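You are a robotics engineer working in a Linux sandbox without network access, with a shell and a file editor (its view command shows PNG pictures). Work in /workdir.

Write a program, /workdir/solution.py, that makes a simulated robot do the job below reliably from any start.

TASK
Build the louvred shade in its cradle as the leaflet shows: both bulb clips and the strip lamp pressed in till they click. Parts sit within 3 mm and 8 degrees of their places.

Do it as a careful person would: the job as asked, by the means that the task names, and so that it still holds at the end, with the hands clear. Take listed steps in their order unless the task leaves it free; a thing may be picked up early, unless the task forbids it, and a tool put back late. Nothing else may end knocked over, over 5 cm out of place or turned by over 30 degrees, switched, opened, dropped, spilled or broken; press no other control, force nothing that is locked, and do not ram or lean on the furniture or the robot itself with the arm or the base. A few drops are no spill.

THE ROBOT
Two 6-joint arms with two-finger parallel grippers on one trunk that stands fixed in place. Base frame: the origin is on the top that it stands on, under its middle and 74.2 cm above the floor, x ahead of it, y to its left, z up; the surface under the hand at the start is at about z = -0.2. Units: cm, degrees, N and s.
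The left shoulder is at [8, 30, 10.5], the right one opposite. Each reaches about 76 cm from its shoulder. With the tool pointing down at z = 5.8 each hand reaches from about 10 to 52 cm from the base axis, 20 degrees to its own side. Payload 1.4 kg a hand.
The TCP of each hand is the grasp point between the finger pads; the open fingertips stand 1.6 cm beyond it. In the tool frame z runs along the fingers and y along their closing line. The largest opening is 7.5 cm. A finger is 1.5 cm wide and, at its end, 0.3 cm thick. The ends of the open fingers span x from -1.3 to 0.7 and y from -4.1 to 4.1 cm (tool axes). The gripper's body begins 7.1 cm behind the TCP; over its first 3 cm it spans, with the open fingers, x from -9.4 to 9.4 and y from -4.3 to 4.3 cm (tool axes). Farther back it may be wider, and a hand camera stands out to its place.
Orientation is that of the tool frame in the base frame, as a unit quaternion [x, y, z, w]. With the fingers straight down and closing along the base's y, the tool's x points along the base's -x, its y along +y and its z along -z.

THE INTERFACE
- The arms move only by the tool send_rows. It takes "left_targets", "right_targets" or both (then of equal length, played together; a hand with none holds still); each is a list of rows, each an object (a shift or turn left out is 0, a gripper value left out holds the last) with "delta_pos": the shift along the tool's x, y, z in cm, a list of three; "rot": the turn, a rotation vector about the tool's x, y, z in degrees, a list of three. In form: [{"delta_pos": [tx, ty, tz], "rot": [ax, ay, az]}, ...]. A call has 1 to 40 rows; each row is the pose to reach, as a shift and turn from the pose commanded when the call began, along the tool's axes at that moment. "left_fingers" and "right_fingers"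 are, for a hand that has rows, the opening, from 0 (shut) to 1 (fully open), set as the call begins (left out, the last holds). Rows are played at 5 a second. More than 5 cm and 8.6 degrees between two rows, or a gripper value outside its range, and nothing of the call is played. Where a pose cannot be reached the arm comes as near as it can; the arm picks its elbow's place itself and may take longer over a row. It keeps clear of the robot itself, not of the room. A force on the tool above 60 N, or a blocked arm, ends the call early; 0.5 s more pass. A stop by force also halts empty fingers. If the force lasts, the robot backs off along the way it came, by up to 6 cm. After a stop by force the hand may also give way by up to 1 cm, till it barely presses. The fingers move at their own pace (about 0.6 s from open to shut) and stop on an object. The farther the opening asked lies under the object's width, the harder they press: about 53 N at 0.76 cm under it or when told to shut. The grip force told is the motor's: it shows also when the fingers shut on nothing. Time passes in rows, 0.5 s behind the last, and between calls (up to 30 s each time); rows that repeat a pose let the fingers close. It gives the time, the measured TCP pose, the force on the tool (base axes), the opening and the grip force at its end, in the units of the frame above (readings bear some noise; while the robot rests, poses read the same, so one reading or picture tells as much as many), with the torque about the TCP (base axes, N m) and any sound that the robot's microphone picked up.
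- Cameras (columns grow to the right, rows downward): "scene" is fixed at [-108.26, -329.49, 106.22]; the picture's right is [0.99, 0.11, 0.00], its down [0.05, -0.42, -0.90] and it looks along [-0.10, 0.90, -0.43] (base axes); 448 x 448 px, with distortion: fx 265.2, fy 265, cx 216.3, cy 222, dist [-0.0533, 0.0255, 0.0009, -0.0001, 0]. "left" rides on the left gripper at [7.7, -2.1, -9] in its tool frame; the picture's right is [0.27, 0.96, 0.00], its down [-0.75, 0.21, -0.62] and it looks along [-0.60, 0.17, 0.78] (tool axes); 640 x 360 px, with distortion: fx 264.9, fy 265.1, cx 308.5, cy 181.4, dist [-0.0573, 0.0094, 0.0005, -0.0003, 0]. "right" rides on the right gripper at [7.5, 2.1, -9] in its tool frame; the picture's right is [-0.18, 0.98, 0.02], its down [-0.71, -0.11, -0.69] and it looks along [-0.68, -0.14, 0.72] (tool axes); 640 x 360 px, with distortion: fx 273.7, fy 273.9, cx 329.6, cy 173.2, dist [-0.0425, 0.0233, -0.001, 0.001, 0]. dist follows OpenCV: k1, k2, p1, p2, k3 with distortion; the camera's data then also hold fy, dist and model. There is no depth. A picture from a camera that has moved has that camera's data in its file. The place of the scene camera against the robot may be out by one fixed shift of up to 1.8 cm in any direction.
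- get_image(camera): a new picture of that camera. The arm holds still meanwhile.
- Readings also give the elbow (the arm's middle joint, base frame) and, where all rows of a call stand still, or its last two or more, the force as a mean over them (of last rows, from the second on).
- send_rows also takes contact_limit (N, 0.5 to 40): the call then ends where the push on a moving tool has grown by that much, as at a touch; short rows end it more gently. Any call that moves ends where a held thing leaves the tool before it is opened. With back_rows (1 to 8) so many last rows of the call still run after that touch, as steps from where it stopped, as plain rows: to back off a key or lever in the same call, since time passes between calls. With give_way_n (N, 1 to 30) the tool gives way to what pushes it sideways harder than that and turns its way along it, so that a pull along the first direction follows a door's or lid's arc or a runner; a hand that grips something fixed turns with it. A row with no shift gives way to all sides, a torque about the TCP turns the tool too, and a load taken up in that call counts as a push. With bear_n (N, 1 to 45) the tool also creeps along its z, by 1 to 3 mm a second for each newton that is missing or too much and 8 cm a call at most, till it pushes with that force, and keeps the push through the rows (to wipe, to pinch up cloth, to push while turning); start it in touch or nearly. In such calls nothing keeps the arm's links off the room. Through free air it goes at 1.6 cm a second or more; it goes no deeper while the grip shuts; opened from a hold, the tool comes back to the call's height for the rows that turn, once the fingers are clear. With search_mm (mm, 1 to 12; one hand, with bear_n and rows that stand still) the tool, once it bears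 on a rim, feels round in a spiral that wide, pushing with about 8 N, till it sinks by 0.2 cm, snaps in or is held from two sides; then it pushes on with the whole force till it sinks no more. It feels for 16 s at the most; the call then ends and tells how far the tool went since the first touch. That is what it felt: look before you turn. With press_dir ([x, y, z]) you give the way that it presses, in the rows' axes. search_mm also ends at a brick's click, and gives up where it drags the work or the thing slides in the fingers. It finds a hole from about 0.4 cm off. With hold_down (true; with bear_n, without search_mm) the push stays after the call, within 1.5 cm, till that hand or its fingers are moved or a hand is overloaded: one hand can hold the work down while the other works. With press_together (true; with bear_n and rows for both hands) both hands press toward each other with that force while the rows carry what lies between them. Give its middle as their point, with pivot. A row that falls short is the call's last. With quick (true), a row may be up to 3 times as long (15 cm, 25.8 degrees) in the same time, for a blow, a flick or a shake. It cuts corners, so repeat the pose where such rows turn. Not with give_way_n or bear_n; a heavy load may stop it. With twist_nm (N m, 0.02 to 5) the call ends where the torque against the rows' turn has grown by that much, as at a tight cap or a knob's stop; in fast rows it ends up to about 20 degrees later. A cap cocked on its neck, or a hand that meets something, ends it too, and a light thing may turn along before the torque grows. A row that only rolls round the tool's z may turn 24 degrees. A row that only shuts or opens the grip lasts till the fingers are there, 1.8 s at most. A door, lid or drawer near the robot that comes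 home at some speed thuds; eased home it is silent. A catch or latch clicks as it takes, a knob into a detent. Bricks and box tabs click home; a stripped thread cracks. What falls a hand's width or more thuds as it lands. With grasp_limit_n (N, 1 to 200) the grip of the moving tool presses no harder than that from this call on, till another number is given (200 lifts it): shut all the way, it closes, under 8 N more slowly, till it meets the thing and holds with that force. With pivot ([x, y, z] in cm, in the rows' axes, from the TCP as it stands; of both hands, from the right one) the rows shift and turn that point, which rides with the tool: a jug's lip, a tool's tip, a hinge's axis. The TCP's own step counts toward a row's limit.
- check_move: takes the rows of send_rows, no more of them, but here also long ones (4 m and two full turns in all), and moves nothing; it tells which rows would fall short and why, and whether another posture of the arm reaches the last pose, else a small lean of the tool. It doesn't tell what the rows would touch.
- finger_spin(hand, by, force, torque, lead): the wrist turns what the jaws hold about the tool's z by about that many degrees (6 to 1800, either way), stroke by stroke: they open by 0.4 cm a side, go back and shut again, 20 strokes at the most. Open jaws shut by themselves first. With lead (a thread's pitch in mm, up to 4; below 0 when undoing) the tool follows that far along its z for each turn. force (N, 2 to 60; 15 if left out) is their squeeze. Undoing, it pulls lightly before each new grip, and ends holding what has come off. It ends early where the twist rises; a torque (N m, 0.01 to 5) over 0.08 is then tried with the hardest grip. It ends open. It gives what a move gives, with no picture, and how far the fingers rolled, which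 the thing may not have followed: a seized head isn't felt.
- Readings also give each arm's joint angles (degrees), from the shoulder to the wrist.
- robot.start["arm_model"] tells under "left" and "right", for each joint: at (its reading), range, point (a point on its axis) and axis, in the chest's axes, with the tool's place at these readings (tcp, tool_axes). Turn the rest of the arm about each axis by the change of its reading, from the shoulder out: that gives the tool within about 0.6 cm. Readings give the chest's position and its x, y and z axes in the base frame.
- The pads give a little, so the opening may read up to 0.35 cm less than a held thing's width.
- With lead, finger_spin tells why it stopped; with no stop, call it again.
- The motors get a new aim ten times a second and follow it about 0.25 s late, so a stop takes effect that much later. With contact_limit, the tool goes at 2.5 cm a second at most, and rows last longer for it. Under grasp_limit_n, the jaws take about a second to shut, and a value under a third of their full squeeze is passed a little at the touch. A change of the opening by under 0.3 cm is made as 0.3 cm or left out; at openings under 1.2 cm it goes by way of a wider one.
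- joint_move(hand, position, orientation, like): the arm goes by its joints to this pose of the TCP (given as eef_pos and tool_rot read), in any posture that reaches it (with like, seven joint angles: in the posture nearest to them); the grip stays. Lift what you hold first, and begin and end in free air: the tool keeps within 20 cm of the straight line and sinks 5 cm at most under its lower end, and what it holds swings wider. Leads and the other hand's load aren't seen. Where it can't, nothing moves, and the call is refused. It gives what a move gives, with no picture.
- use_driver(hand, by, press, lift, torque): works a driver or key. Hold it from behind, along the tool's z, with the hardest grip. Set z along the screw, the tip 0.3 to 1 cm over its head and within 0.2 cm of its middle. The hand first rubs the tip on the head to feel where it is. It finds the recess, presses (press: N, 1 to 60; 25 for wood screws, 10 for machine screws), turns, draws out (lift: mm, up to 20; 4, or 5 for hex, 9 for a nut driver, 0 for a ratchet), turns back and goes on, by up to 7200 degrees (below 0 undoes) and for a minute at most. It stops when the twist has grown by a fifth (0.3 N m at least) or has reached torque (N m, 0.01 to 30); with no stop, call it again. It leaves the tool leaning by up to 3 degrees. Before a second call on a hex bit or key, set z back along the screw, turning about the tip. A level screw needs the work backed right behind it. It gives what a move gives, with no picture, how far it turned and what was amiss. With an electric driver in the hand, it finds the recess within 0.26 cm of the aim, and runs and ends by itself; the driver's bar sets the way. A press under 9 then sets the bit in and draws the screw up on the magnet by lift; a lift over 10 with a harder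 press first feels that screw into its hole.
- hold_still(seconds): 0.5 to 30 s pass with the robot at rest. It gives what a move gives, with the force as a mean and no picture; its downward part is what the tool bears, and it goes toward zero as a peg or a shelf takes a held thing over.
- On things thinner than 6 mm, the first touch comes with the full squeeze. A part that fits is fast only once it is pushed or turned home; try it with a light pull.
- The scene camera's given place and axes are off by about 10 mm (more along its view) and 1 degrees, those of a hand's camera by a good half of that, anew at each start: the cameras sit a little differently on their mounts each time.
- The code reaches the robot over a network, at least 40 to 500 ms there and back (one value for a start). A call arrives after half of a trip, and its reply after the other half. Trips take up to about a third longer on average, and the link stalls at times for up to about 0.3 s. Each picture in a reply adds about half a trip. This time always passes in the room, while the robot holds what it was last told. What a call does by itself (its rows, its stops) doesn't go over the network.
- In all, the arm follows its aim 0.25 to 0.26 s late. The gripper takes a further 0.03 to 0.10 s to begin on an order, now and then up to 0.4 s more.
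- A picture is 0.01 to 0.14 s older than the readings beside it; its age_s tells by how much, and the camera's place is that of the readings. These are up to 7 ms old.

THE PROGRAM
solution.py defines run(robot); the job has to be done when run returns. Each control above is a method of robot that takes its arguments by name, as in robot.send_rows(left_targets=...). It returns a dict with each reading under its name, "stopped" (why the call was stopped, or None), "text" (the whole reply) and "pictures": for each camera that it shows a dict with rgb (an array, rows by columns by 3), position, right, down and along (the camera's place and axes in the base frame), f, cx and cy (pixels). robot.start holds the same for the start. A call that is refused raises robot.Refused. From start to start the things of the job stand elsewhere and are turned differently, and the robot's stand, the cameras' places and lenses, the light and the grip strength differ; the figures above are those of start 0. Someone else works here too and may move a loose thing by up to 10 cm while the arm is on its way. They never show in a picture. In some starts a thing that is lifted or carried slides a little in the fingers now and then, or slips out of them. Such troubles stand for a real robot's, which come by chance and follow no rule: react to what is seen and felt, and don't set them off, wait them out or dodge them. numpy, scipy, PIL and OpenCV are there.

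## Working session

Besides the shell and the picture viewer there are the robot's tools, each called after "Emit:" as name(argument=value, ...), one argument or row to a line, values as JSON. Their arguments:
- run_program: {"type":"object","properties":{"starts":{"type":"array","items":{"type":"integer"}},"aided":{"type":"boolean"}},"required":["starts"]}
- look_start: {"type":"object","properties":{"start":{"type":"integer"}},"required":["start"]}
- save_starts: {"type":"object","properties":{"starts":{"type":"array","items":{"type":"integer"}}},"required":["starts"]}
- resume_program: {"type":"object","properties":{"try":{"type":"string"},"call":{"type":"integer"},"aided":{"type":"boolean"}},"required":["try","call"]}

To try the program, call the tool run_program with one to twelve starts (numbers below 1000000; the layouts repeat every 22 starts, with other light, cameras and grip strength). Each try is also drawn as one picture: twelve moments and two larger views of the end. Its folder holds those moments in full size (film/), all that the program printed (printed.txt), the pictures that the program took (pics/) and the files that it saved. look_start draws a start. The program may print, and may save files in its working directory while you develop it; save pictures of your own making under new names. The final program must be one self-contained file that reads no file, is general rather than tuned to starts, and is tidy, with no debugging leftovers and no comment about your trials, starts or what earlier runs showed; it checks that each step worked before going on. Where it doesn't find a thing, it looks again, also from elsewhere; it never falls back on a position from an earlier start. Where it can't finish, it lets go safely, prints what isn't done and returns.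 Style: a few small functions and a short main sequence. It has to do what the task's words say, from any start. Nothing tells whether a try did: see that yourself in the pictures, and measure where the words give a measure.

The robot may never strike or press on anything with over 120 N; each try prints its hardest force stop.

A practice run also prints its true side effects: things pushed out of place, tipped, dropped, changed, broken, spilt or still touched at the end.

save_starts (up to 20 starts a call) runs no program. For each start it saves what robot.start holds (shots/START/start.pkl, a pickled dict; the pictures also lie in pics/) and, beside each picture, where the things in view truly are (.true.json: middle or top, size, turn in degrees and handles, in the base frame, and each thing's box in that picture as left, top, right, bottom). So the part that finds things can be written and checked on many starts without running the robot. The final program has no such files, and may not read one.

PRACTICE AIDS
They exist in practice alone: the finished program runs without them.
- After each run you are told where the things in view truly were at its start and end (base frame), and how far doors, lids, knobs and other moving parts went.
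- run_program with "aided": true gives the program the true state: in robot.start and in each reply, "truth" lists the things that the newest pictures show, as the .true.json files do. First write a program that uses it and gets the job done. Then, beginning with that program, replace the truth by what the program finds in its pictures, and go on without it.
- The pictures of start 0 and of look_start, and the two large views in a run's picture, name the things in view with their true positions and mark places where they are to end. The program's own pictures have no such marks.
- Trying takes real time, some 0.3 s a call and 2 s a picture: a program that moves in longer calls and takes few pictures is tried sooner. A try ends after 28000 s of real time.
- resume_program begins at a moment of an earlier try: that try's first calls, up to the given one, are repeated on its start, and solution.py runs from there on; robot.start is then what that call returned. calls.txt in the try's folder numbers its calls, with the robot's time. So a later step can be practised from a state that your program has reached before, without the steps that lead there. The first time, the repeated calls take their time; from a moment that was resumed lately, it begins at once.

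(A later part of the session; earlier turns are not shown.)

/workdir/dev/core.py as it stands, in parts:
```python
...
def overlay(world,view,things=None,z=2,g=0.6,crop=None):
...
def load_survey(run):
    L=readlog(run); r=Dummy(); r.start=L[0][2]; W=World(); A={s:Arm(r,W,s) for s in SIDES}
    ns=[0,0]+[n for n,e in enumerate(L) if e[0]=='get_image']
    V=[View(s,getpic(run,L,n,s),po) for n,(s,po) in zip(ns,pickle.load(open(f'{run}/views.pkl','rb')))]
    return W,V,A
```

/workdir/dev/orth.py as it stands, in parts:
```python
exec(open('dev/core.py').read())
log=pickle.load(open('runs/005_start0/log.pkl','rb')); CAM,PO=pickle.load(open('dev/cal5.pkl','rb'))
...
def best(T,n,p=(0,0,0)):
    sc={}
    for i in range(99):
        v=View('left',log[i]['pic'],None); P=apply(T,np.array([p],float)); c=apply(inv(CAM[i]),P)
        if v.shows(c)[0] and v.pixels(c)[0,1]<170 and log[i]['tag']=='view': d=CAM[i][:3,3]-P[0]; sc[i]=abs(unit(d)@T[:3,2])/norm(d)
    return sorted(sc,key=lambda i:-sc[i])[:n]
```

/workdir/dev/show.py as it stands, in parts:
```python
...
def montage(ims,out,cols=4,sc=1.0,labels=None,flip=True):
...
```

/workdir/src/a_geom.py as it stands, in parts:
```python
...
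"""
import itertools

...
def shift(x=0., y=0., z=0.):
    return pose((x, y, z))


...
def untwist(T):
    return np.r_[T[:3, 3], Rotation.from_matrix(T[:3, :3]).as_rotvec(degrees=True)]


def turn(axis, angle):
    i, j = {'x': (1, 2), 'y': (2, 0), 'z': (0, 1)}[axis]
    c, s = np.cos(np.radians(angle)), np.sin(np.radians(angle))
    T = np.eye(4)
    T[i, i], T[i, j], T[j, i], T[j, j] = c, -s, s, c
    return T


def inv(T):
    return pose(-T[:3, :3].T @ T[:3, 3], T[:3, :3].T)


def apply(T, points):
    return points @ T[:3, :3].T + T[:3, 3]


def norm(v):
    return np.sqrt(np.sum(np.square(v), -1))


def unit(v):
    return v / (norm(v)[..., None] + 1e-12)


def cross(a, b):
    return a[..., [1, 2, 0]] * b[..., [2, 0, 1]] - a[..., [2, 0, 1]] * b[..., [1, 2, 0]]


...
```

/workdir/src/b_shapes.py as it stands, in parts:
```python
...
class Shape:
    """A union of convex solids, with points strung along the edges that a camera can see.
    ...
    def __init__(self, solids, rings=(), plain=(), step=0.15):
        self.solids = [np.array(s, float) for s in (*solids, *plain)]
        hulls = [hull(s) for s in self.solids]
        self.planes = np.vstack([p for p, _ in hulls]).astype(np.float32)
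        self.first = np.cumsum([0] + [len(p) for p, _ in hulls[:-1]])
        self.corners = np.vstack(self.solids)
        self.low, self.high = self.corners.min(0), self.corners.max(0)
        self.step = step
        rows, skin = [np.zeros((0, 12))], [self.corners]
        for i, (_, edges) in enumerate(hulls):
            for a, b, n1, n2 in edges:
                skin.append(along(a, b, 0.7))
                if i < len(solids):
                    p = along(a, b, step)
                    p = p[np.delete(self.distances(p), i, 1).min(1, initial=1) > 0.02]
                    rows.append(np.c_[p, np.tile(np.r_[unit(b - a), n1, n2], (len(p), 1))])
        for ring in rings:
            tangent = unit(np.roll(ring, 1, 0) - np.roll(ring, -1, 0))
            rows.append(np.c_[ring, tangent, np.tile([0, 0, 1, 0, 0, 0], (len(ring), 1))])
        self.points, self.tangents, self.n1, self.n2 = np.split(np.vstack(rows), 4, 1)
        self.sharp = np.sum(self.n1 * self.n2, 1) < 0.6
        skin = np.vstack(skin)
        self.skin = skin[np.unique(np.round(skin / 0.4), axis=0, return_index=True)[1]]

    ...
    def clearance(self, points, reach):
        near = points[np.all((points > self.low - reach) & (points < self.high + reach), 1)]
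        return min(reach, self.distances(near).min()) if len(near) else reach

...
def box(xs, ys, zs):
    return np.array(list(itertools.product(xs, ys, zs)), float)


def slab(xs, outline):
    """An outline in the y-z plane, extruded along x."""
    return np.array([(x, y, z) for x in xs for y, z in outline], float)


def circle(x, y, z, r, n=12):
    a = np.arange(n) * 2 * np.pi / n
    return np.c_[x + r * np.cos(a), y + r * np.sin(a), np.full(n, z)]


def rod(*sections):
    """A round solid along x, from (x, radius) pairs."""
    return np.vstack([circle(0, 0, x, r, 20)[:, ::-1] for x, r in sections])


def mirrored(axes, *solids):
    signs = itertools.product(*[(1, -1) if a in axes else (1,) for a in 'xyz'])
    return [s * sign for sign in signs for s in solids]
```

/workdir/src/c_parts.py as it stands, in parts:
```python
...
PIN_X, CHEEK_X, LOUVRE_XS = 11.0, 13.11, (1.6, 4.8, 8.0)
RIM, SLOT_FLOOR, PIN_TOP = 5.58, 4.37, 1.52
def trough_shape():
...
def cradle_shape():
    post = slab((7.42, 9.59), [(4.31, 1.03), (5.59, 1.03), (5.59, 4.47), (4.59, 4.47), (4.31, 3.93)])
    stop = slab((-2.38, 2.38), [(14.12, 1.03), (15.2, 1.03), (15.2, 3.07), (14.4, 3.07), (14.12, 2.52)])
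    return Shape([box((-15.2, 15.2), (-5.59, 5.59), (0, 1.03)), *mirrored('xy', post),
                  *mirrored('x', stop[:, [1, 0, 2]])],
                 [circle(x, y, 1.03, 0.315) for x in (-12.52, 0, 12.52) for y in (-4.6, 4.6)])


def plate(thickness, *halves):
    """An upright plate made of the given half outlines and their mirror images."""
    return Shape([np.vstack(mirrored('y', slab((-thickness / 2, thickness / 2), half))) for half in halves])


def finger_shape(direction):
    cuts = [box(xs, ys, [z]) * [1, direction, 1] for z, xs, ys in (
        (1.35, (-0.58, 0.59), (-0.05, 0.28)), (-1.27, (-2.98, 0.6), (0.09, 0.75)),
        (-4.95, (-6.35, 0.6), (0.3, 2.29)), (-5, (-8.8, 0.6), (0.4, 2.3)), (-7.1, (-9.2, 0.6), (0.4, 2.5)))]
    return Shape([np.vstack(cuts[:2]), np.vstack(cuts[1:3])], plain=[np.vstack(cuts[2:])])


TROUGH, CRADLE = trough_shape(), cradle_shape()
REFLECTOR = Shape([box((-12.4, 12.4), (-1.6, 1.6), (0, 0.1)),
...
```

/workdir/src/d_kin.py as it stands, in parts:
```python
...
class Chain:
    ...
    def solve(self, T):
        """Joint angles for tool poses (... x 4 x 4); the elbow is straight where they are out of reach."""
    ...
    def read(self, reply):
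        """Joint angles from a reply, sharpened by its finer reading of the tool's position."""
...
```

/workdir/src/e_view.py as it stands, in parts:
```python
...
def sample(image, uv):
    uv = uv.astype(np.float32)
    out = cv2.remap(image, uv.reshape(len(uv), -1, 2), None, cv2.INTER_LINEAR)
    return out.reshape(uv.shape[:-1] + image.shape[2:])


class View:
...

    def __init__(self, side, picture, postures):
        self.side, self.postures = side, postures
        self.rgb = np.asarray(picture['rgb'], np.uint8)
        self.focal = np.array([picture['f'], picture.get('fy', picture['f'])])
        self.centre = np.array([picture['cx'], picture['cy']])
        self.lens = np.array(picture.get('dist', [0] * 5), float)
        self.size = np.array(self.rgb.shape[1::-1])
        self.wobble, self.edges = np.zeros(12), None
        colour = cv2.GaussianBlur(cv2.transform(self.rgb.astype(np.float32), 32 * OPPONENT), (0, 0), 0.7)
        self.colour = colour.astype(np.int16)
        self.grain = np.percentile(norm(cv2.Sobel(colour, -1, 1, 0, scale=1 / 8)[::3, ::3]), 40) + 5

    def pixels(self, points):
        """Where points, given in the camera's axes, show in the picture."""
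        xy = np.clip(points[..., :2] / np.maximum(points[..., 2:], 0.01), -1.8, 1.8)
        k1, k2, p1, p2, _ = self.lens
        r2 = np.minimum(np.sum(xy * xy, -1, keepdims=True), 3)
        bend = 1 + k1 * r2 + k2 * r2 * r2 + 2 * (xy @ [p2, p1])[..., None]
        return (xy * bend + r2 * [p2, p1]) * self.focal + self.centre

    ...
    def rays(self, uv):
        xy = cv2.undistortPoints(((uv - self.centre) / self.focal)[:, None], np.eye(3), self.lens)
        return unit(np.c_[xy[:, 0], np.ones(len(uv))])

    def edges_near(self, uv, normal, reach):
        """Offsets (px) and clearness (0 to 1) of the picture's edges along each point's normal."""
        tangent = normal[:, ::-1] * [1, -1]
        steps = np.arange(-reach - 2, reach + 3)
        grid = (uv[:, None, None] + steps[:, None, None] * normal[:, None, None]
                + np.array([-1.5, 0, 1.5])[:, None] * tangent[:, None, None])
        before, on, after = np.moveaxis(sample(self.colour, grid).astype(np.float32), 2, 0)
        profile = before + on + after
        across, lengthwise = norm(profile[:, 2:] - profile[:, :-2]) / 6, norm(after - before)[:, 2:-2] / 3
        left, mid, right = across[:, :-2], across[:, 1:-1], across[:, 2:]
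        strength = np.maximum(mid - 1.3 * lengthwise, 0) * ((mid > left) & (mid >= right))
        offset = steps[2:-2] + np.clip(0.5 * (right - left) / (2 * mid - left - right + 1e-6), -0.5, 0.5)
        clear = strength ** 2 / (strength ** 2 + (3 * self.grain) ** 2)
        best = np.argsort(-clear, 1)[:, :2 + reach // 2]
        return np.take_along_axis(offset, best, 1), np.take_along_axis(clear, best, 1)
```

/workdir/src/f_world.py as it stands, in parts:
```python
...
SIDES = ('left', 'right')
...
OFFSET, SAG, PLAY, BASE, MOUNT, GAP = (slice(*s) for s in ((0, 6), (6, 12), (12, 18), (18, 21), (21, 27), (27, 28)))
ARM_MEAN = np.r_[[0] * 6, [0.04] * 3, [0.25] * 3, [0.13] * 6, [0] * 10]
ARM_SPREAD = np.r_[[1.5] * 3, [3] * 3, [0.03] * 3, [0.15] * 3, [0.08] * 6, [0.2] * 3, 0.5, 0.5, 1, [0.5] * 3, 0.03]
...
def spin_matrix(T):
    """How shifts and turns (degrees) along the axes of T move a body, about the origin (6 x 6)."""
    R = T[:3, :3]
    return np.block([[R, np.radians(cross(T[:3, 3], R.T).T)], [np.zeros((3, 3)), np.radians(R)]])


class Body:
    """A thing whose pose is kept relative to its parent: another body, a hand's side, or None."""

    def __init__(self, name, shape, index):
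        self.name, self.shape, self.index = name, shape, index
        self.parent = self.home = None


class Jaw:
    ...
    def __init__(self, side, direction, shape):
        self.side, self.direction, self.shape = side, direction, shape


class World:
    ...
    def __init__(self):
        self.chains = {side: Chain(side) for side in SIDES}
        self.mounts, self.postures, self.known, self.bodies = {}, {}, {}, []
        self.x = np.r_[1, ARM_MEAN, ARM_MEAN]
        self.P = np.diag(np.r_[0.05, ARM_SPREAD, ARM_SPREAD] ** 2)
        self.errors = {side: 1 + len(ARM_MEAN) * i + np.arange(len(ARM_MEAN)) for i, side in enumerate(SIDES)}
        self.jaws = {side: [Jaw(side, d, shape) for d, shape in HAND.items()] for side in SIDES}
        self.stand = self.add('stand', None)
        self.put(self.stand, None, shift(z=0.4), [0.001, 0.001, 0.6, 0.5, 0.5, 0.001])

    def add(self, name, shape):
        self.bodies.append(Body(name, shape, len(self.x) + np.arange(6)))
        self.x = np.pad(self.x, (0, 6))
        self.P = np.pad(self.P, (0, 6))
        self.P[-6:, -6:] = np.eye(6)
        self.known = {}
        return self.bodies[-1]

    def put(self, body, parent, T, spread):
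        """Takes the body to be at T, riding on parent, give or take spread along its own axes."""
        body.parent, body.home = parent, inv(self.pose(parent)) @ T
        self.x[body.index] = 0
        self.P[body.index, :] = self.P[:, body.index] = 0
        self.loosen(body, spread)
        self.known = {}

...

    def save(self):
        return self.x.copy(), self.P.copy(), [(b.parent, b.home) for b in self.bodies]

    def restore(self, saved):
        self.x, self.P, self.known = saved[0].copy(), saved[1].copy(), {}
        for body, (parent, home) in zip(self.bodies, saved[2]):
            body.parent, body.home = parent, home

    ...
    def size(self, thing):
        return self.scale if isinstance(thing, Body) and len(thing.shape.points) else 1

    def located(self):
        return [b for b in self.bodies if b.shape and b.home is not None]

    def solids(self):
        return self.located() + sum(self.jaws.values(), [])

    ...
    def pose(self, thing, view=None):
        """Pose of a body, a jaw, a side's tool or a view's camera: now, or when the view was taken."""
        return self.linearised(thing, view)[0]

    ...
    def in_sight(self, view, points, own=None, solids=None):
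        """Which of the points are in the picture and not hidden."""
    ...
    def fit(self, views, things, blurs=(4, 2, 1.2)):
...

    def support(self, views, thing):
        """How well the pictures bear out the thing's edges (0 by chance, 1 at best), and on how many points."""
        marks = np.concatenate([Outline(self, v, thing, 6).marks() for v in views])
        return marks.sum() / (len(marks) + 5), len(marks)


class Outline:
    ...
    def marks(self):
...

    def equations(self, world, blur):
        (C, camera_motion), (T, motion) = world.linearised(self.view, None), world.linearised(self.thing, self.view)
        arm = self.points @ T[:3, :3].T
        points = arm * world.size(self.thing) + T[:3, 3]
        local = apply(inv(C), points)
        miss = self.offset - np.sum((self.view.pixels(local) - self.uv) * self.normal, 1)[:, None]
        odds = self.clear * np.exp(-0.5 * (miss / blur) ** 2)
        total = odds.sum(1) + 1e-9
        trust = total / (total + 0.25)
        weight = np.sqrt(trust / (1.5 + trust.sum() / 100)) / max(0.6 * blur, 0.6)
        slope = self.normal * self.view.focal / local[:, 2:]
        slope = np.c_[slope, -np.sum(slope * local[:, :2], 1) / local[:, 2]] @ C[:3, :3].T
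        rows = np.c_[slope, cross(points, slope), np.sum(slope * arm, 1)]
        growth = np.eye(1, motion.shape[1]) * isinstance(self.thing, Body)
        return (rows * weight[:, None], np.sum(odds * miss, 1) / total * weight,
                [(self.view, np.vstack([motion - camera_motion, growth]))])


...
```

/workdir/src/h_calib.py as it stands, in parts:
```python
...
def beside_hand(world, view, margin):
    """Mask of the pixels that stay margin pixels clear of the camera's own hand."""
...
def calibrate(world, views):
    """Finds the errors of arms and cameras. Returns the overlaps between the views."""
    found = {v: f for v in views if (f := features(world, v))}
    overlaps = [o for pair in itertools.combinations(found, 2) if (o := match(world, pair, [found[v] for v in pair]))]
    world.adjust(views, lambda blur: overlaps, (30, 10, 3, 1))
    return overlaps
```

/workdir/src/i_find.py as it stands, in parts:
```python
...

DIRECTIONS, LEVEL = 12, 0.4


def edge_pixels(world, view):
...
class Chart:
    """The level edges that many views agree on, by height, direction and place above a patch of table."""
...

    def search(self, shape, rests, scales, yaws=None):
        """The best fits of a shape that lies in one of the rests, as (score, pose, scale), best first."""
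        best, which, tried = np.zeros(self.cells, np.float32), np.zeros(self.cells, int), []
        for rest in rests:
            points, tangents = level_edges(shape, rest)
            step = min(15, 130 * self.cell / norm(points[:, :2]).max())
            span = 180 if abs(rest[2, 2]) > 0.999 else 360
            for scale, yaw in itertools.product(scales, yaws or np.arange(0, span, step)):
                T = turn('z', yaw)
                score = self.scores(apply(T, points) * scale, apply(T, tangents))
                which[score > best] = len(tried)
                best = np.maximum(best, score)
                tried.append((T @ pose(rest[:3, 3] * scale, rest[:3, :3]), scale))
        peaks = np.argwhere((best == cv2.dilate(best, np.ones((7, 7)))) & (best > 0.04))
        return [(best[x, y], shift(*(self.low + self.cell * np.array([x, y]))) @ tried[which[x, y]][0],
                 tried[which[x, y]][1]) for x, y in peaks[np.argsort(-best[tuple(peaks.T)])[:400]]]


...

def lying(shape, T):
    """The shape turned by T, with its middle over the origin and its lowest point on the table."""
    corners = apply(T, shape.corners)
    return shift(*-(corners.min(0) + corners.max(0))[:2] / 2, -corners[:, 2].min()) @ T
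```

View /workdir/pics/m.png

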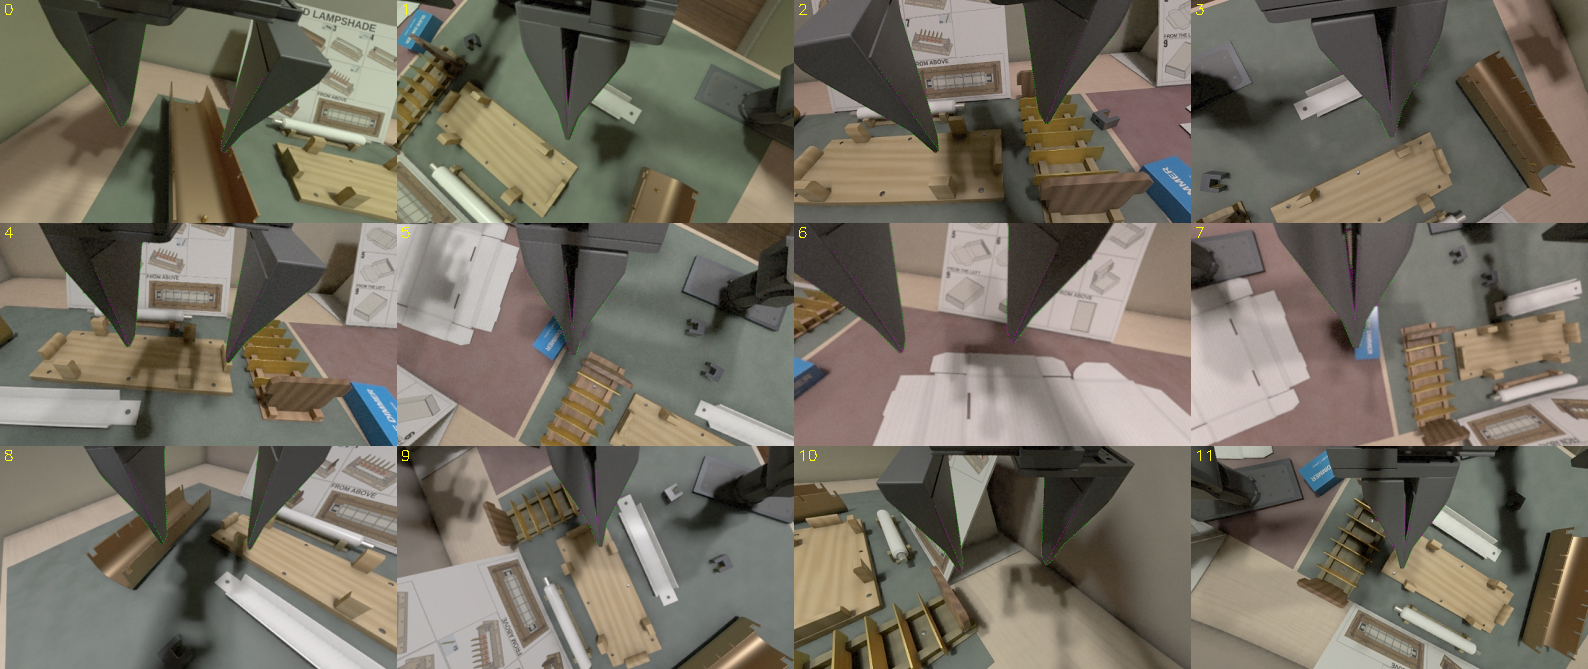

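```bash
cd /workdir && python - <<'E'
s=open('src/f_world.py').read()
a=s.index('    def put(self'); b=s.index('    def save(self')
s=s[:a]+'''    def put(self, body, parent, T, spread, frame=None):
        """Takes the body to be at T, riding on parent, give or take spread."""
        body.parent, body.home = parent, inv(self.pose(parent)) @ T
        self.x[body.index], self.known = 0, {}
        self.P[body.index, :] = self.P[:, body.index] = 0
        self.loosen(body, spread, frame)

    def loosen(self, body, spread, frame=None):
        """Adds doubt about a body's pose: shifts and turns along the frame, by default a level one at its middle."""
        frame = pose(self.middle(body)) if frame is None else frame
        root = np.linalg.solve(spin_matrix(self.pose(body)), spin_matrix(frame)) * spread
        self.P[np.ix_(body.index, body.index)] += root @ root.T

    def middle(self, body):
        return apply(self.pose(body), body.shape.middle * self.size(body) if body.shape else np.zeros(3))

'''+s[b:]
s=s.replace('''    def __init__(self, name, shape, index):
        self.name, self.shape, self.index = name, shape, index
        self.parent = self.home = None
''','''    def __init__(self, kind, index):
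        self.kind, self.shape, self.index = kind, kind and kind.shape, index
        self.parent = self.home = self.size = None
''')
s=s.replace("self.add('stand', None)","self.add(None)").replace("def add(self, name, shape):","def add(self, kind):").replace("Body(name, shape, len","Body(kind, len")
s=s.replace("return self.scale if isinstance(thing, Body) and len(thing.shape.points) else 1","return thing.size or self.scale")
s=s.replace("self.side, self.direction, self.shape = side, direction, shape","self.side, self.direction, self.shape, self.size = side, direction, shape, 1")
s=s.replace("* isinstance(self.thing, Body)","* (self.thing.size is None)")
s=s.replace("[(b.parent, b.home) for b in self.bodies]","[(b.parent, b.home, b.size) for b in self.bodies]")
s=s.replace('''        for body, (parent, home) in zip(self.bodies, saved[2]):
            body.parent, body.home = parent, home''','''        for body, state in zip(self.bodies, saved[2]):
            body.parent, body.home, body.size = state''')
s=s.replace('''(0 by chance, 1 at best), and on how many points."""''','''(0 by chance, 1 at best)."""''').replace("return marks.sum() / (len(marks) + 5), len(marks)","return marks.sum() / (len(marks) + 10)")
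s=s.replace("[0.13] * 6, [0] * 10]","[0.13] * 6, [0] * 9, -0.12]")
open('src/f_world.py','w').write(s)
s=open('src/b_shapes.py').read()
s=s.replace("        self.step = step\n","        self.middle, self.radius, self.step = (self.low + self.high) / 2, norm(self.high - self.low) / 2, step\n")
s=s.rstrip()+'''


def lying(shape, T):
    """The shape turned by T, with its middle over the origin and its lowest point on the table."""
    return shift(*-apply(T, shape.middle)[:2], -apply(T, shape.corners)[:, 2].min()) @ T


'''
open('src/b_shapes.py','w').write(s)
s=open('src/i_find.py').read(); s=s[:s.index('def lying(')]
s=s.replace("def search(self, shape, rests, scales, yaws=None)","def search(self, shape, rests, scales)").replace("yaws or np.arange","np.arange")
s+='''def tint(world, views, body):
    """How warm (red against blue) the body's place looks, and how light against the rest of the pictures."""
    shape, colours = body.shape, [np.zeros((0, 3))]
    blend = np.random.default_rng(0).dirichlet(np.full(len(shape.solids[0]), 0.3), 25)
    points = apply(world.pose(body), blend @ shape.solids[0] * world.size(body))
    for view in views:
        seen = points[world.in_sight(view, points, solids=world.jaws[view.side])]
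        if len(seen):
            colours.append(sample(view.rgb, view.pixels(apply(inv(world.pose(view)), seen))) / view.grey)
    colours = np.vstack(colours)
    if len(colours) < 8:
        return 0, 0
    return np.median((colours[:, 0] - colours[:, 2]) / (colours.sum(1) + 0.05)), np.percentile(colours.mean(1), 70)


def clash(world, body, ignore=()):
    """How deep the body lies inside another."""
    points = apply(world.pose(body), body.shape.skin * world.size(body))
    return max((-other.shape.clearance(apply(inv(world.pose(other)), points) / world.size(other), 0)
                for other in world.located() if other not in (body, *ignore)), default=0)


def best_views(world, views, body, count):
    points = apply(world.pose(body), body.shape.skin[::len(body.shape.skin) // 20] * world.size(body))
    worth = {v: world.in_sight(v, points, solids=world.jaws[v.side]).mean() ** 2
             / norm(world.pose(v)[:3, 3] - points.mean(0)) for v in views}
    return sorted((v for v in views if worth[v]), key=worth.get)[-count:]


def likeness(world, views, body):
    """The support of the body's edges; nothing if its colour is wrong or it lies inside something."""
    warmth, lightness = tint(world, views, body)
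    kind = body.kind
    if kind.warmth[0] < warmth < kind.warmth[1] and kind.lightness[0] < lightness < kind.lightness[1]:
        return world.support(views, body) * (clash(world, body) < 0.35)
    return 0


def choose(world, body, views, guesses, spread, tries=6):
    """Fits the body from each plausible guess (pose, scale) and keeps the best. Returns its likeness."""
    start, results = world.save(), []
    for T, scale in guesses:
        world.restore(start)
        body.size = scale if body.size else None
        world.put(body, None, T, spread)
        near = clash(world, body) < 0.35 and best_views(world, views, body, 7)
        if near and likeness(world, near, body):
            world.fit(near, [body])
            results.append((likeness(world, near, body), world.save()))
            if len(results) == tries:
                break
    score, state = max(results, key=lambda r: r[0], default=(0, start))
    world.restore(state if score > FOUND else start)
    return score


'''
s=s.replace("DIRECTIONS, LEVEL = 12, 0.4","DIRECTIONS, LEVEL = 12, 0.4\nFOUND = 0.25    # the likeness from which a thing counts as seen\nON_TABLE = np.array([0.4, 0.4, 0.15, 1.5, 1.5, 4])")
open('src/i_find.py','w').write(s)
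s=open('src/e_view.py').read()
s=s.replace("def __init__(self, side, picture, postures):","def __init__(self, side, picture, postures, white=1):")
s=s.replace("        self.focal =","        self.grey = white * np.percentile(self.rgb[::4, ::4].mean(2), 50)\n        self.focal =")
open('src/e_view.py','w').write(s)

s=open('src/c_parts.py').read()
s=s[:s.index('TROUGH, CRADLE =')]+'''def pinches(point, axis, width, depth, tilts, cost=0):
    """Grips that close along an axis of a part, with the fingertips reaching depth beyond the point."""
    upright = {'x': turn('z', 90), 'y': np.eye(4), 'z': turn('z', 90) @ turn('x', 90)}[axis]
    return [Grip(pose(point) @ upright @ turn('y', 180 + tilt) @ turn('z', flip) @ shift(z=depth - FINGER_TIP),
                 width, cost + (abs(tilt) if len(tilts) < 12 else 0) / 3) for tilt in tilts for flip in (0, 180)]


Grip = collections.namedtuple('Grip', 'pose width cost')


class Kind:
    """A sort of thing: its shape and colour, how it may lie, how it is gripped, and turns that leave it the same."""

    def __init__(self, name, shape, warmth=(), lightness=(0, 9), rests=(), grips=(), rolls=(0,)):
        self.name, self.shape, self.warmth, self.lightness, self.grips = name, shape, warmth, lightness, grips
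        self.rests = [lying(shape, T) for T in (np.eye(4), *rests)]
        self.twins = [turn('z', yaw) @ turn('x', roll) for yaw in (0, 180) for roll in rolls]


FINGER_TIP = 1.4
LEANING, ALL_ROUND = range(-40, 41, 10), range(-180, 180, 10)
NEUTRAL, WARM = (-0.09, 0.1), (0.05, 1)

TROUGH = Kind('trough', trough_shape(), WARM,
              grips=[g for y in (-4.05, 4.05) for g in pinches((0, y, RIM - 1), 'y', 0.3, 1.4, LEANING)])
REFLECTOR = Kind('reflector', Shape(
    [box((-12.4, 12.4), (-1.6, 1.6), (0, 0.1)),
     *mirrored('y', slab((-9.5, 9.5), [(1.6, 0), (2.49, 1.26), (2.39, 1.32), (1.53, 0.1)]))],
    mirrored('x', circle(PIN_X, 0, 0.1, 0.35))), NEUTRAL, (1.2, 9),
    grips=pinches((0, 0, 1.26), 'y', 4.98, 0.7, LEANING))
CLIP = Kind('clip', Shape(
    [box((-0.88, 0.88), (-1.38, 1.38), (0, 1.32)), *mirrored('y', box((-0.88, 0.88), (0.7, 1.38), (1.32, 2.87)))],
    step=0.1), NEUTRAL, (0.1, 2.2), [turn('y', 90), turn('x', 90), turn('x', 180)],
    pinches((0, 0, 1.6), 'y', 2.76, 0.45, ALL_ROUND, 5) + pinches((0, 0, 1.6), 'y', 2.76, 0.7, (-10, 0, 10))
    + pinches((0, 0, 0.8), 'x', 1.76, 0.45, ALL_ROUND, 25)
    + [g for y in (-0.9, 0.9) for g in pinches((0, y, 1.43), 'z', 2.87, 0.45, ALL_ROUND, 30)])
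LAMP = Kind('lamp', Shape([rod((-9.8, 0.8), (-9.43, 1.25), (9.43, 1.25), (9.8, 0.8)),
                           *mirrored('x', rod((9.8, 0.6), (11.57, 0.6)))]), NEUTRAL, (1.2, 9),
            [turn('y', 4), turn('y', 8)],
            [Grip(turn('x', roll) @ g.pose, g.width, g.cost + abs(roll) / 8)
             for roll in LEANING for g in pinches((0, 0, 0), 'y', 2.5, 0.9, LEANING)], range(-50, 51, 10))
LAMP.rests.append(shift(z=2.2))
CHEEK = Kind('cheek', plate(0.78, [(4.68, 4.02), (4.68, 5.92), (4.05, 6.55)],
                            [(1.87, 0), (2.82, 0.25), (3.52, 0.95), (3.77, 1.9), (3.77, 4.02)]), WARM,
             rests=[turn('y', 90)], grips=pinches((0, 0, 5.55), 'x', 0.78, 1.1, LEANING))
LOUVRE = Kind('louvre', plate(0.2, [(4.68, 0.42), (4.68, 2.58), (4.4, 2.86)], [(3.63, 0), (3.83, 0.42)]), (0.15, 1),
              rests=[turn('y', 90)], grips=pinches((0, 0, 1.9), 'x', 0.2, 1, LEANING))
CRADLE = Kind('cradle', cradle_shape(), WARM)
RACK = Kind('rack', Shape([box((-12, 12), (-4, 4), (0, 0.4)), *mirrored('y', box((-12, 12), (2.5, 3.5), (0.4, 1.6)))]))
RACK_SLOTS = {CHEEK: (-10.5, 10.5), LOUVRE: (-7.5, -4.5, -1.5, 1.5, 4.5, 7.5)}
FULL_RACK = Kind('rack', Shape(RACK.shape.solids + [solid + [x, 0, 0.41] for kind, xs in RACK_SLOTS.items()
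                                                    for x in xs for solid in kind.shape.solids]), WARM)
PACKET = Kind('packet', Shape([box((-5, 5), (-2.4, 2.4), (0, 2.8))]), (-1, -0.13), rests=[turn('x', 90), turn('y', 90)])
# The room's limits: the slope of the leaflet's easel, a side wall, and the camera mast with the arms' feet.
EASEL = Kind('easel', Shape([], plain=[slab((-150, 150), [(2.5, 0), (2.5, 3.5), (17, 23.5), (17, 90), (90, 90), (90, 0)])]))
WALL = Kind('wall', Shape([], plain=[box((0, 40), (-90, 90), (0, 90))]))
FEET = Kind('feet', Shape([], plain=[box((-9, 5), (-6, 6), (0, 9)), box((-9, 3), (-4, 4), (9, 70)),
                                     *mirrored('y', box((2, 10.5), (19, 41), (0, 1)), box((0, 11), (25, 35), (1, 15)))]))
HAND = {1: finger_shape(1), -1: finger_shape(-1),
        0: Shape([], plain=[box((-9.4, 0.6), (-5, 5), (-8.8, -6.3)), box((-8.5, -1.5), (-3, 3), (-20, -8.8))])}


'''
open('src/c_parts.py','w').write(s)
s=open('src/a_geom.py').read().replace("import itertools","import collections\nimport itertools"); open('src/a_geom.py','w').write(s)
s=open('src/h_calib.py').read()
s=s.replace('''    return overlaps
''','''    for side in SIDES:
        own = [v for v in views if v.side == side]
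        world.fit(own[1:7:2], world.jaws[side][:2], (8, 4, 2, 1.2))
        white = np.median([np.median(v.rgb[beside_hand(world, v, 0) == 0], 0) for v in own], 0)
        for view in own:
            view.grey = view.grey * white / white.mean()
    return overlaps


def meeting_points(world, overlap):
    A, B = (world.pose(v) for v in overlap.views)
    a, b, baseline = overlap.rays[0] @ A[:3, :3].T, overlap.rays[1] @ B[:3, :3].T, B[:3, 3] - A[:3, 3]
    n = cross(a, b)
    distance = np.sum(cross(baseline, b) * n, 1) / norm(n) ** 2
    return (A[:3, 3] + a * distance[:, None])[(abs(unit(n) @ baseline) < 0.2) & (norm(n) > 0.15) & (distance > 0)]


def easel_pose(world, overlaps):
    """The foot of the steep slope on which most features lie: the leaflet."""
    points = np.vstack([meeting_points(world, o) for o in overlaps])
    points, votes = points[points[:, 2] > 2], []
    for yaw in range(-180, 1):
        feet = np.sort(apply(turn('z', -yaw), points) @ [0, 1, -0.73])
        count = np.searchsorted(feet, feet + 0.3) - np.searchsorted(feet, feet - 0.3)
        votes.append((count.max(), yaw, feet[count.argmax()]))
    _, yaw, foot = max(votes)
    return turn('z', yaw) @ shift(y=foot)
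''')
open('src/h_calib.py','w').write(s)
E
cat > dev/t3.py <<'E'
exec(open('dev/core.py').read())
ims=[]
_l=likeness
def likeness(w,v,b):
    r=_l(w,v,b); LOG.append((r,w.middle(b),tint(w,v,b))); return r
for run in sys.argv[1:]:
    W,V,A=load_survey('runs/'+run); ov=calibrate(W,V); t=time.time()
    for k,T in ((EASEL,easel_pose(W,ov)),(FEET,np.eye(4))):
        b=W.add(k); b.size=1; W.put(b,None,T,np.full(6,.001))
    print(untwist(easel_pose(W,ov)))
    ch=Chart(W,V,(0,-65),(70,85),0.3); B=[]
    def find(k,sc=None,sp=ON_TABLE):
        global LOG; LOG=[]; t=time.time()
        b=W.add(k); b.size=1 if k is PACKET else None
        r=ch.search(k.shape,k.rests,sc or [W.scale])
        if k is CRADLE: W.x[0]=r[0][2]
        s=choose(W,b,V,[x[1:] for x in r],sp)
        print(k.name,f'{time.time()-t:.1f}s {s:.2f} scale {W.scale:.3f}',len(LOG),' | '.join(f'{a:.2f} {p[0]:.0f},{p[1]:.0f},{p[2]:.1f} w{c[0]:.2f} l{c[1]:.1f}' for a,p,c in sorted(LOG,key=lambda x:-x[0])[:4]))
        if s>FOUND: B.append(b)
    flat=np.array([.4,.4,.01,.03,.03,3])
    find(CRADLE,(.94,.98,1.02,1.06),flat); W.fit(V,B); find(FULL_RACK,None,flat)
    ch=Chart(W,V,(0,-65),(70,85),0.3)
    find(TROUGH); find(REFLECTOR); find(LAMP); find(PACKET,(.94,1,1.06))
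    ch=Chart(W,V,(0,-55),(60,55),0.17)
    for i in range(3): find(CLIP)
    print(untwist(W.pose(W.stand)))
    ims+=[overlay(W,V[i],B,z=1) for i in (6,25,29)]
montage(ims,'pics/m.png',3,.8)
E
python dev/t3.py 010_start5 010_start14 010_start21
```

```text
[ 54.9  -4.8   0.   -0.   -0.  -95. ]
cradle 2.1s 0.61 scale 1.021 17 0.61 39,-11,2.3 w0.17 l1.8 | 0.21 37,-28,2.3 w0.17 l1.2 | 0.20 38,-18,2.2 w0.18 l1.8 | 0.19 39,-5,2.3 w0.17 l1.9
rack 1.7s 0.43 scale 1.022 12 0.43 40,-35,3.6 w0.29 l0.9 | 0.27 37,-35,3.6 w0.21 l1.1 | 0.22 34,-34,3.5 w0.19 l1.1 | 0.18 31,-34,3.6 w0.15 l1.0
trough 1.4s 0.47 scale 1.022 12 0.47 41,21,2.8 w0.24 l0.8 | 0.34 41,21,2.9 w0.24 l0.8 | 0.31 38,21,2.9 w0.23 l1.0 | 0.29 35,20,2.8 w0.22 l1.1
reflector 1.1s 0.68 scale 1.022 32 0.68 20,-2,0.7 w-0.02 l3.7 | 0.36 20,-2,0.7 w-0.02 l3.7 | 0.27 52,-9,1.1 w0.01 l2.7 | 0.26 52,-10,1.1 w0.01 l2.9
lamp 2.2s 0.61 scale 1.022 47 0.61 51,-9,2.0 w0.00 l3.1 | 0.28 51,-9,1.9 w0.00 l3.0 | 0.25 53,-9,2.1 w0.01 l1.7 | 0.23 53,-12,2.2 w0.00 l1.5
packet 3.1s 0.82 scale 1.022 188 0.82 28,-46,1.2 w-0.40 l1.6 | 0.51 31,-47,1.4 w-0.38 l1.7 | 0.46 25,-46,1.2 w-0.39 l1.5 | 0.42 26,-48,1.4 w-0.32 l1.7
clip 1.4s 0.64 scale 1.022 33 0.64 42,-44,0.8 w-0.01 l0.8 | 0.53 23,-31,0.8 w-0.02 l1.2 | 0.35 42,-44,0.9 w-0.02 l0.9 | 0.32 23,-31,0.9 w-0.02 l1.2
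clip 1.0s 0.64 scale 1.022 27 0.64 42,-44,0.8 w-0.01 l0.8 | 0.53 23,-31,0.8 w-0.02 l1.2 | 0.41 42,-44,0.9 w-0.02 l0.8 | 0.38 23,-31,0.9 w-0.02 l1.2
clip 1.0s 0.64 scale 1.022 33 0.64 42,-44,0.8 w-0.01 l0.8 | 0.53 23,-31,0.8 w-0.02 l1.2 | 0.41 42,-44,0.9 w-0.02 l0.8 | 0.34 23,-31,0.9 w-0.02 l1.2
[-0.    0.    0.76  0.04 -1.02 -0.  ]
[ 53.16  -4.65   0.    -0.    -0.   -95.  ]
cradle 2.2s 0.58 scale 1.045 12 0.58 40,33,2.3 w0.18 l1.4 | 0.18 38,15,2.2 w0.19 l1.4 | 0.14 39,25,2.2 w0.18 l1.4 | 0.13 39,26,2.2 w0.18 l1.5
rack 1.9s 0.41 scale 1.045 12 0.41 42,9,3.6 w0.23 l1.1 | 0.24 39,9,3.6 w0.21 l1.1 | 0.19 36,10,3.6 w0.19 l1.1 | 0.13 32,10,3.6 w0.17 l1.1
trough 1.9s 0.07 scale 1.045 37 0.07 39,-4,2.8 w0.09 l1.0 | 0.05 18,-13,2.9 w0.08 l2.3 | 0.04 43,-30,2.8 w0.10 l1.0 | 0.04 43,-28,2.7 w0.10 l0.9
reflector 0.8s 0.67 scale 1.045 17 0.67 31,44,0.8 w-0.01 l2.7 | 0.46 31,48,0.8 w-0.01 l2.7 | 0.41 31,44,0.7 w-0.01 l2.7 | 0.35 13,-35,0.3 w-0.01 l2.2
lamp 2.0s 0.46 scale 1.044 32 0.46 52,36,2.1 w-0.01 l2.6 | 0.32 32,44,1.0 w-0.01 l2.5 | 0.30 54,-13,1.2 w0.10 l1.6 | 0.27 52,36,2.3 w-0.01 l2.6
packet 4.2s 0.74 scale 1.044 287 0.74 28,-2,1.4 w-0.30 l1.9 | 0.44 26,-1,1.4 w-0.30 l2.0 | 0.43 28,-2,1.5 w-0.29 l1.8 | 0.42 30,-2,1.3 w-0.29 l1.7
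clip 1.2s 0.46 scale 1.044 12 0.46 16,24,0.8 w-0.04 l1.1 | 0.42 23,31,0.8 w-0.04 l0.8 | 0.34 16,24,0.9 w-0.04 l1.1 | 0.26 23,31,0.9 w-0.03 l0.8
clip 0.8s 0.46 scale 1.044 12 0.46 16,24,0.8 w-0.04 l1.1 | 0.42 23,31,0.8 w-0.04 l0.8 | 0.37 16,24,0.9 w-0.04 l1.1 | 0.26 23,31,0.9 w-0.04 l0.8
clip 0.8s 0.46 scale 1.043 12 0.46 16,24,0.8 w-0.04 l1.1 | 0.42 23,31,0.8 w-0.04 l0.8 | 0.37 16,24,0.9 w-0.04 l1.1 | 0.26 23,31,0.9 w-0.04 l0.8
[-0.   -0.    1.3   0.06 -0.94  0.  ]
[  24.5   -25.37    0.     -0.     -0.   -136.  ]
cradle 2.4s 0.57 scale 1.061 12 0.57 37,9,2.4 w0.17 l1.8 | 0.23 35,8,2.3 w0.17 l1.8 | 0.13 25,3,2.3 w0.15 l1.6 | 0.11 33,10,2.4 w0.16 l1.7
rack 1.8s 0.44 scale 1.071 18 0.44 23,-10,3.7 w0.24 l1.0 | 0.22 20,-8,3.7 w0.23 l1.0 | 0.19 18,-6,3.7 w0.19 l1.1 | 0.16 19,-14,3.7 w0.13 l1.1
trough 1.5s 0.47 scale 1.071 12 0.47 46,35,2.9 w0.22 l0.9 | 0.27 43,37,2.9 w0.22 l1.0 | 0.26 49,34,2.9 w0.22 l0.9 | 0.26 46,35,3.0 w0.22 l0.9
reflector 1.0s 0.69 scale 1.071 21 0.69 25,14,0.7 w-0.01 l3.1 | 0.34 25,14,0.7 w-0.01 l3.1 | 0.32 21,57,0.1 w0.08 l1.9 | 0.30 51,4,1.1 w-0.01 l2.4
lamp 2.3s 0.67 scale 1.071 35 0.67 47,3,2.1 w-0.01 l3.0 | 0.41 47,3,2.4 w-0.01 l3.1 | 0.34 19,-17,1.0 w-0.02 l1.2 | 0.25 56,4,1.3 w0.02 l1.7
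packet 2.6s 0.81 scale 1.071 118 0.81 6,-12,1.4 w-0.38 l1.6 | 0.65 6,-12,1.5 w-0.38 l1.6 | 0.32 8,-11,1.4 w-0.27 l1.1 | 0.32 3,-13,1.6 w-0.40 l1.5
clip 1.7s 0.53 scale 1.071 19 0.53 11,14,0.8 w-0.03 l1.6 | 0.46 22,30,0.8 w-0.03 l1.3 | 0.35 22,30,0.9 w-0.03 l1.2 | 0.29 29,-12,1.9 w0.08 l1.1
clip 1.2s 0.53 scale 1.071 20 0.53 11,14,0.8 w-0.03 l1.6 | 0.47 22,30,0.8 w-0.03 l1.3 | 0.37 22,30,0.9 w-0.03 l1.1 | 0.32 11,14,0.9 w-0.03 l1.5
clip 1.2s 0.53 scale 1.071 20 0.53 11,14,0.8 w-0.03 l1.6 | 0.47 22,30,0.8 w-0.03 l1.3 | 0.38 22,30,0.9 w-0.03 l1.1 | 0.33 11,14,0.9 w-0.03 l1.5
[-0.   -0.    1.17  0.25 -1.41 -0.  ]
```

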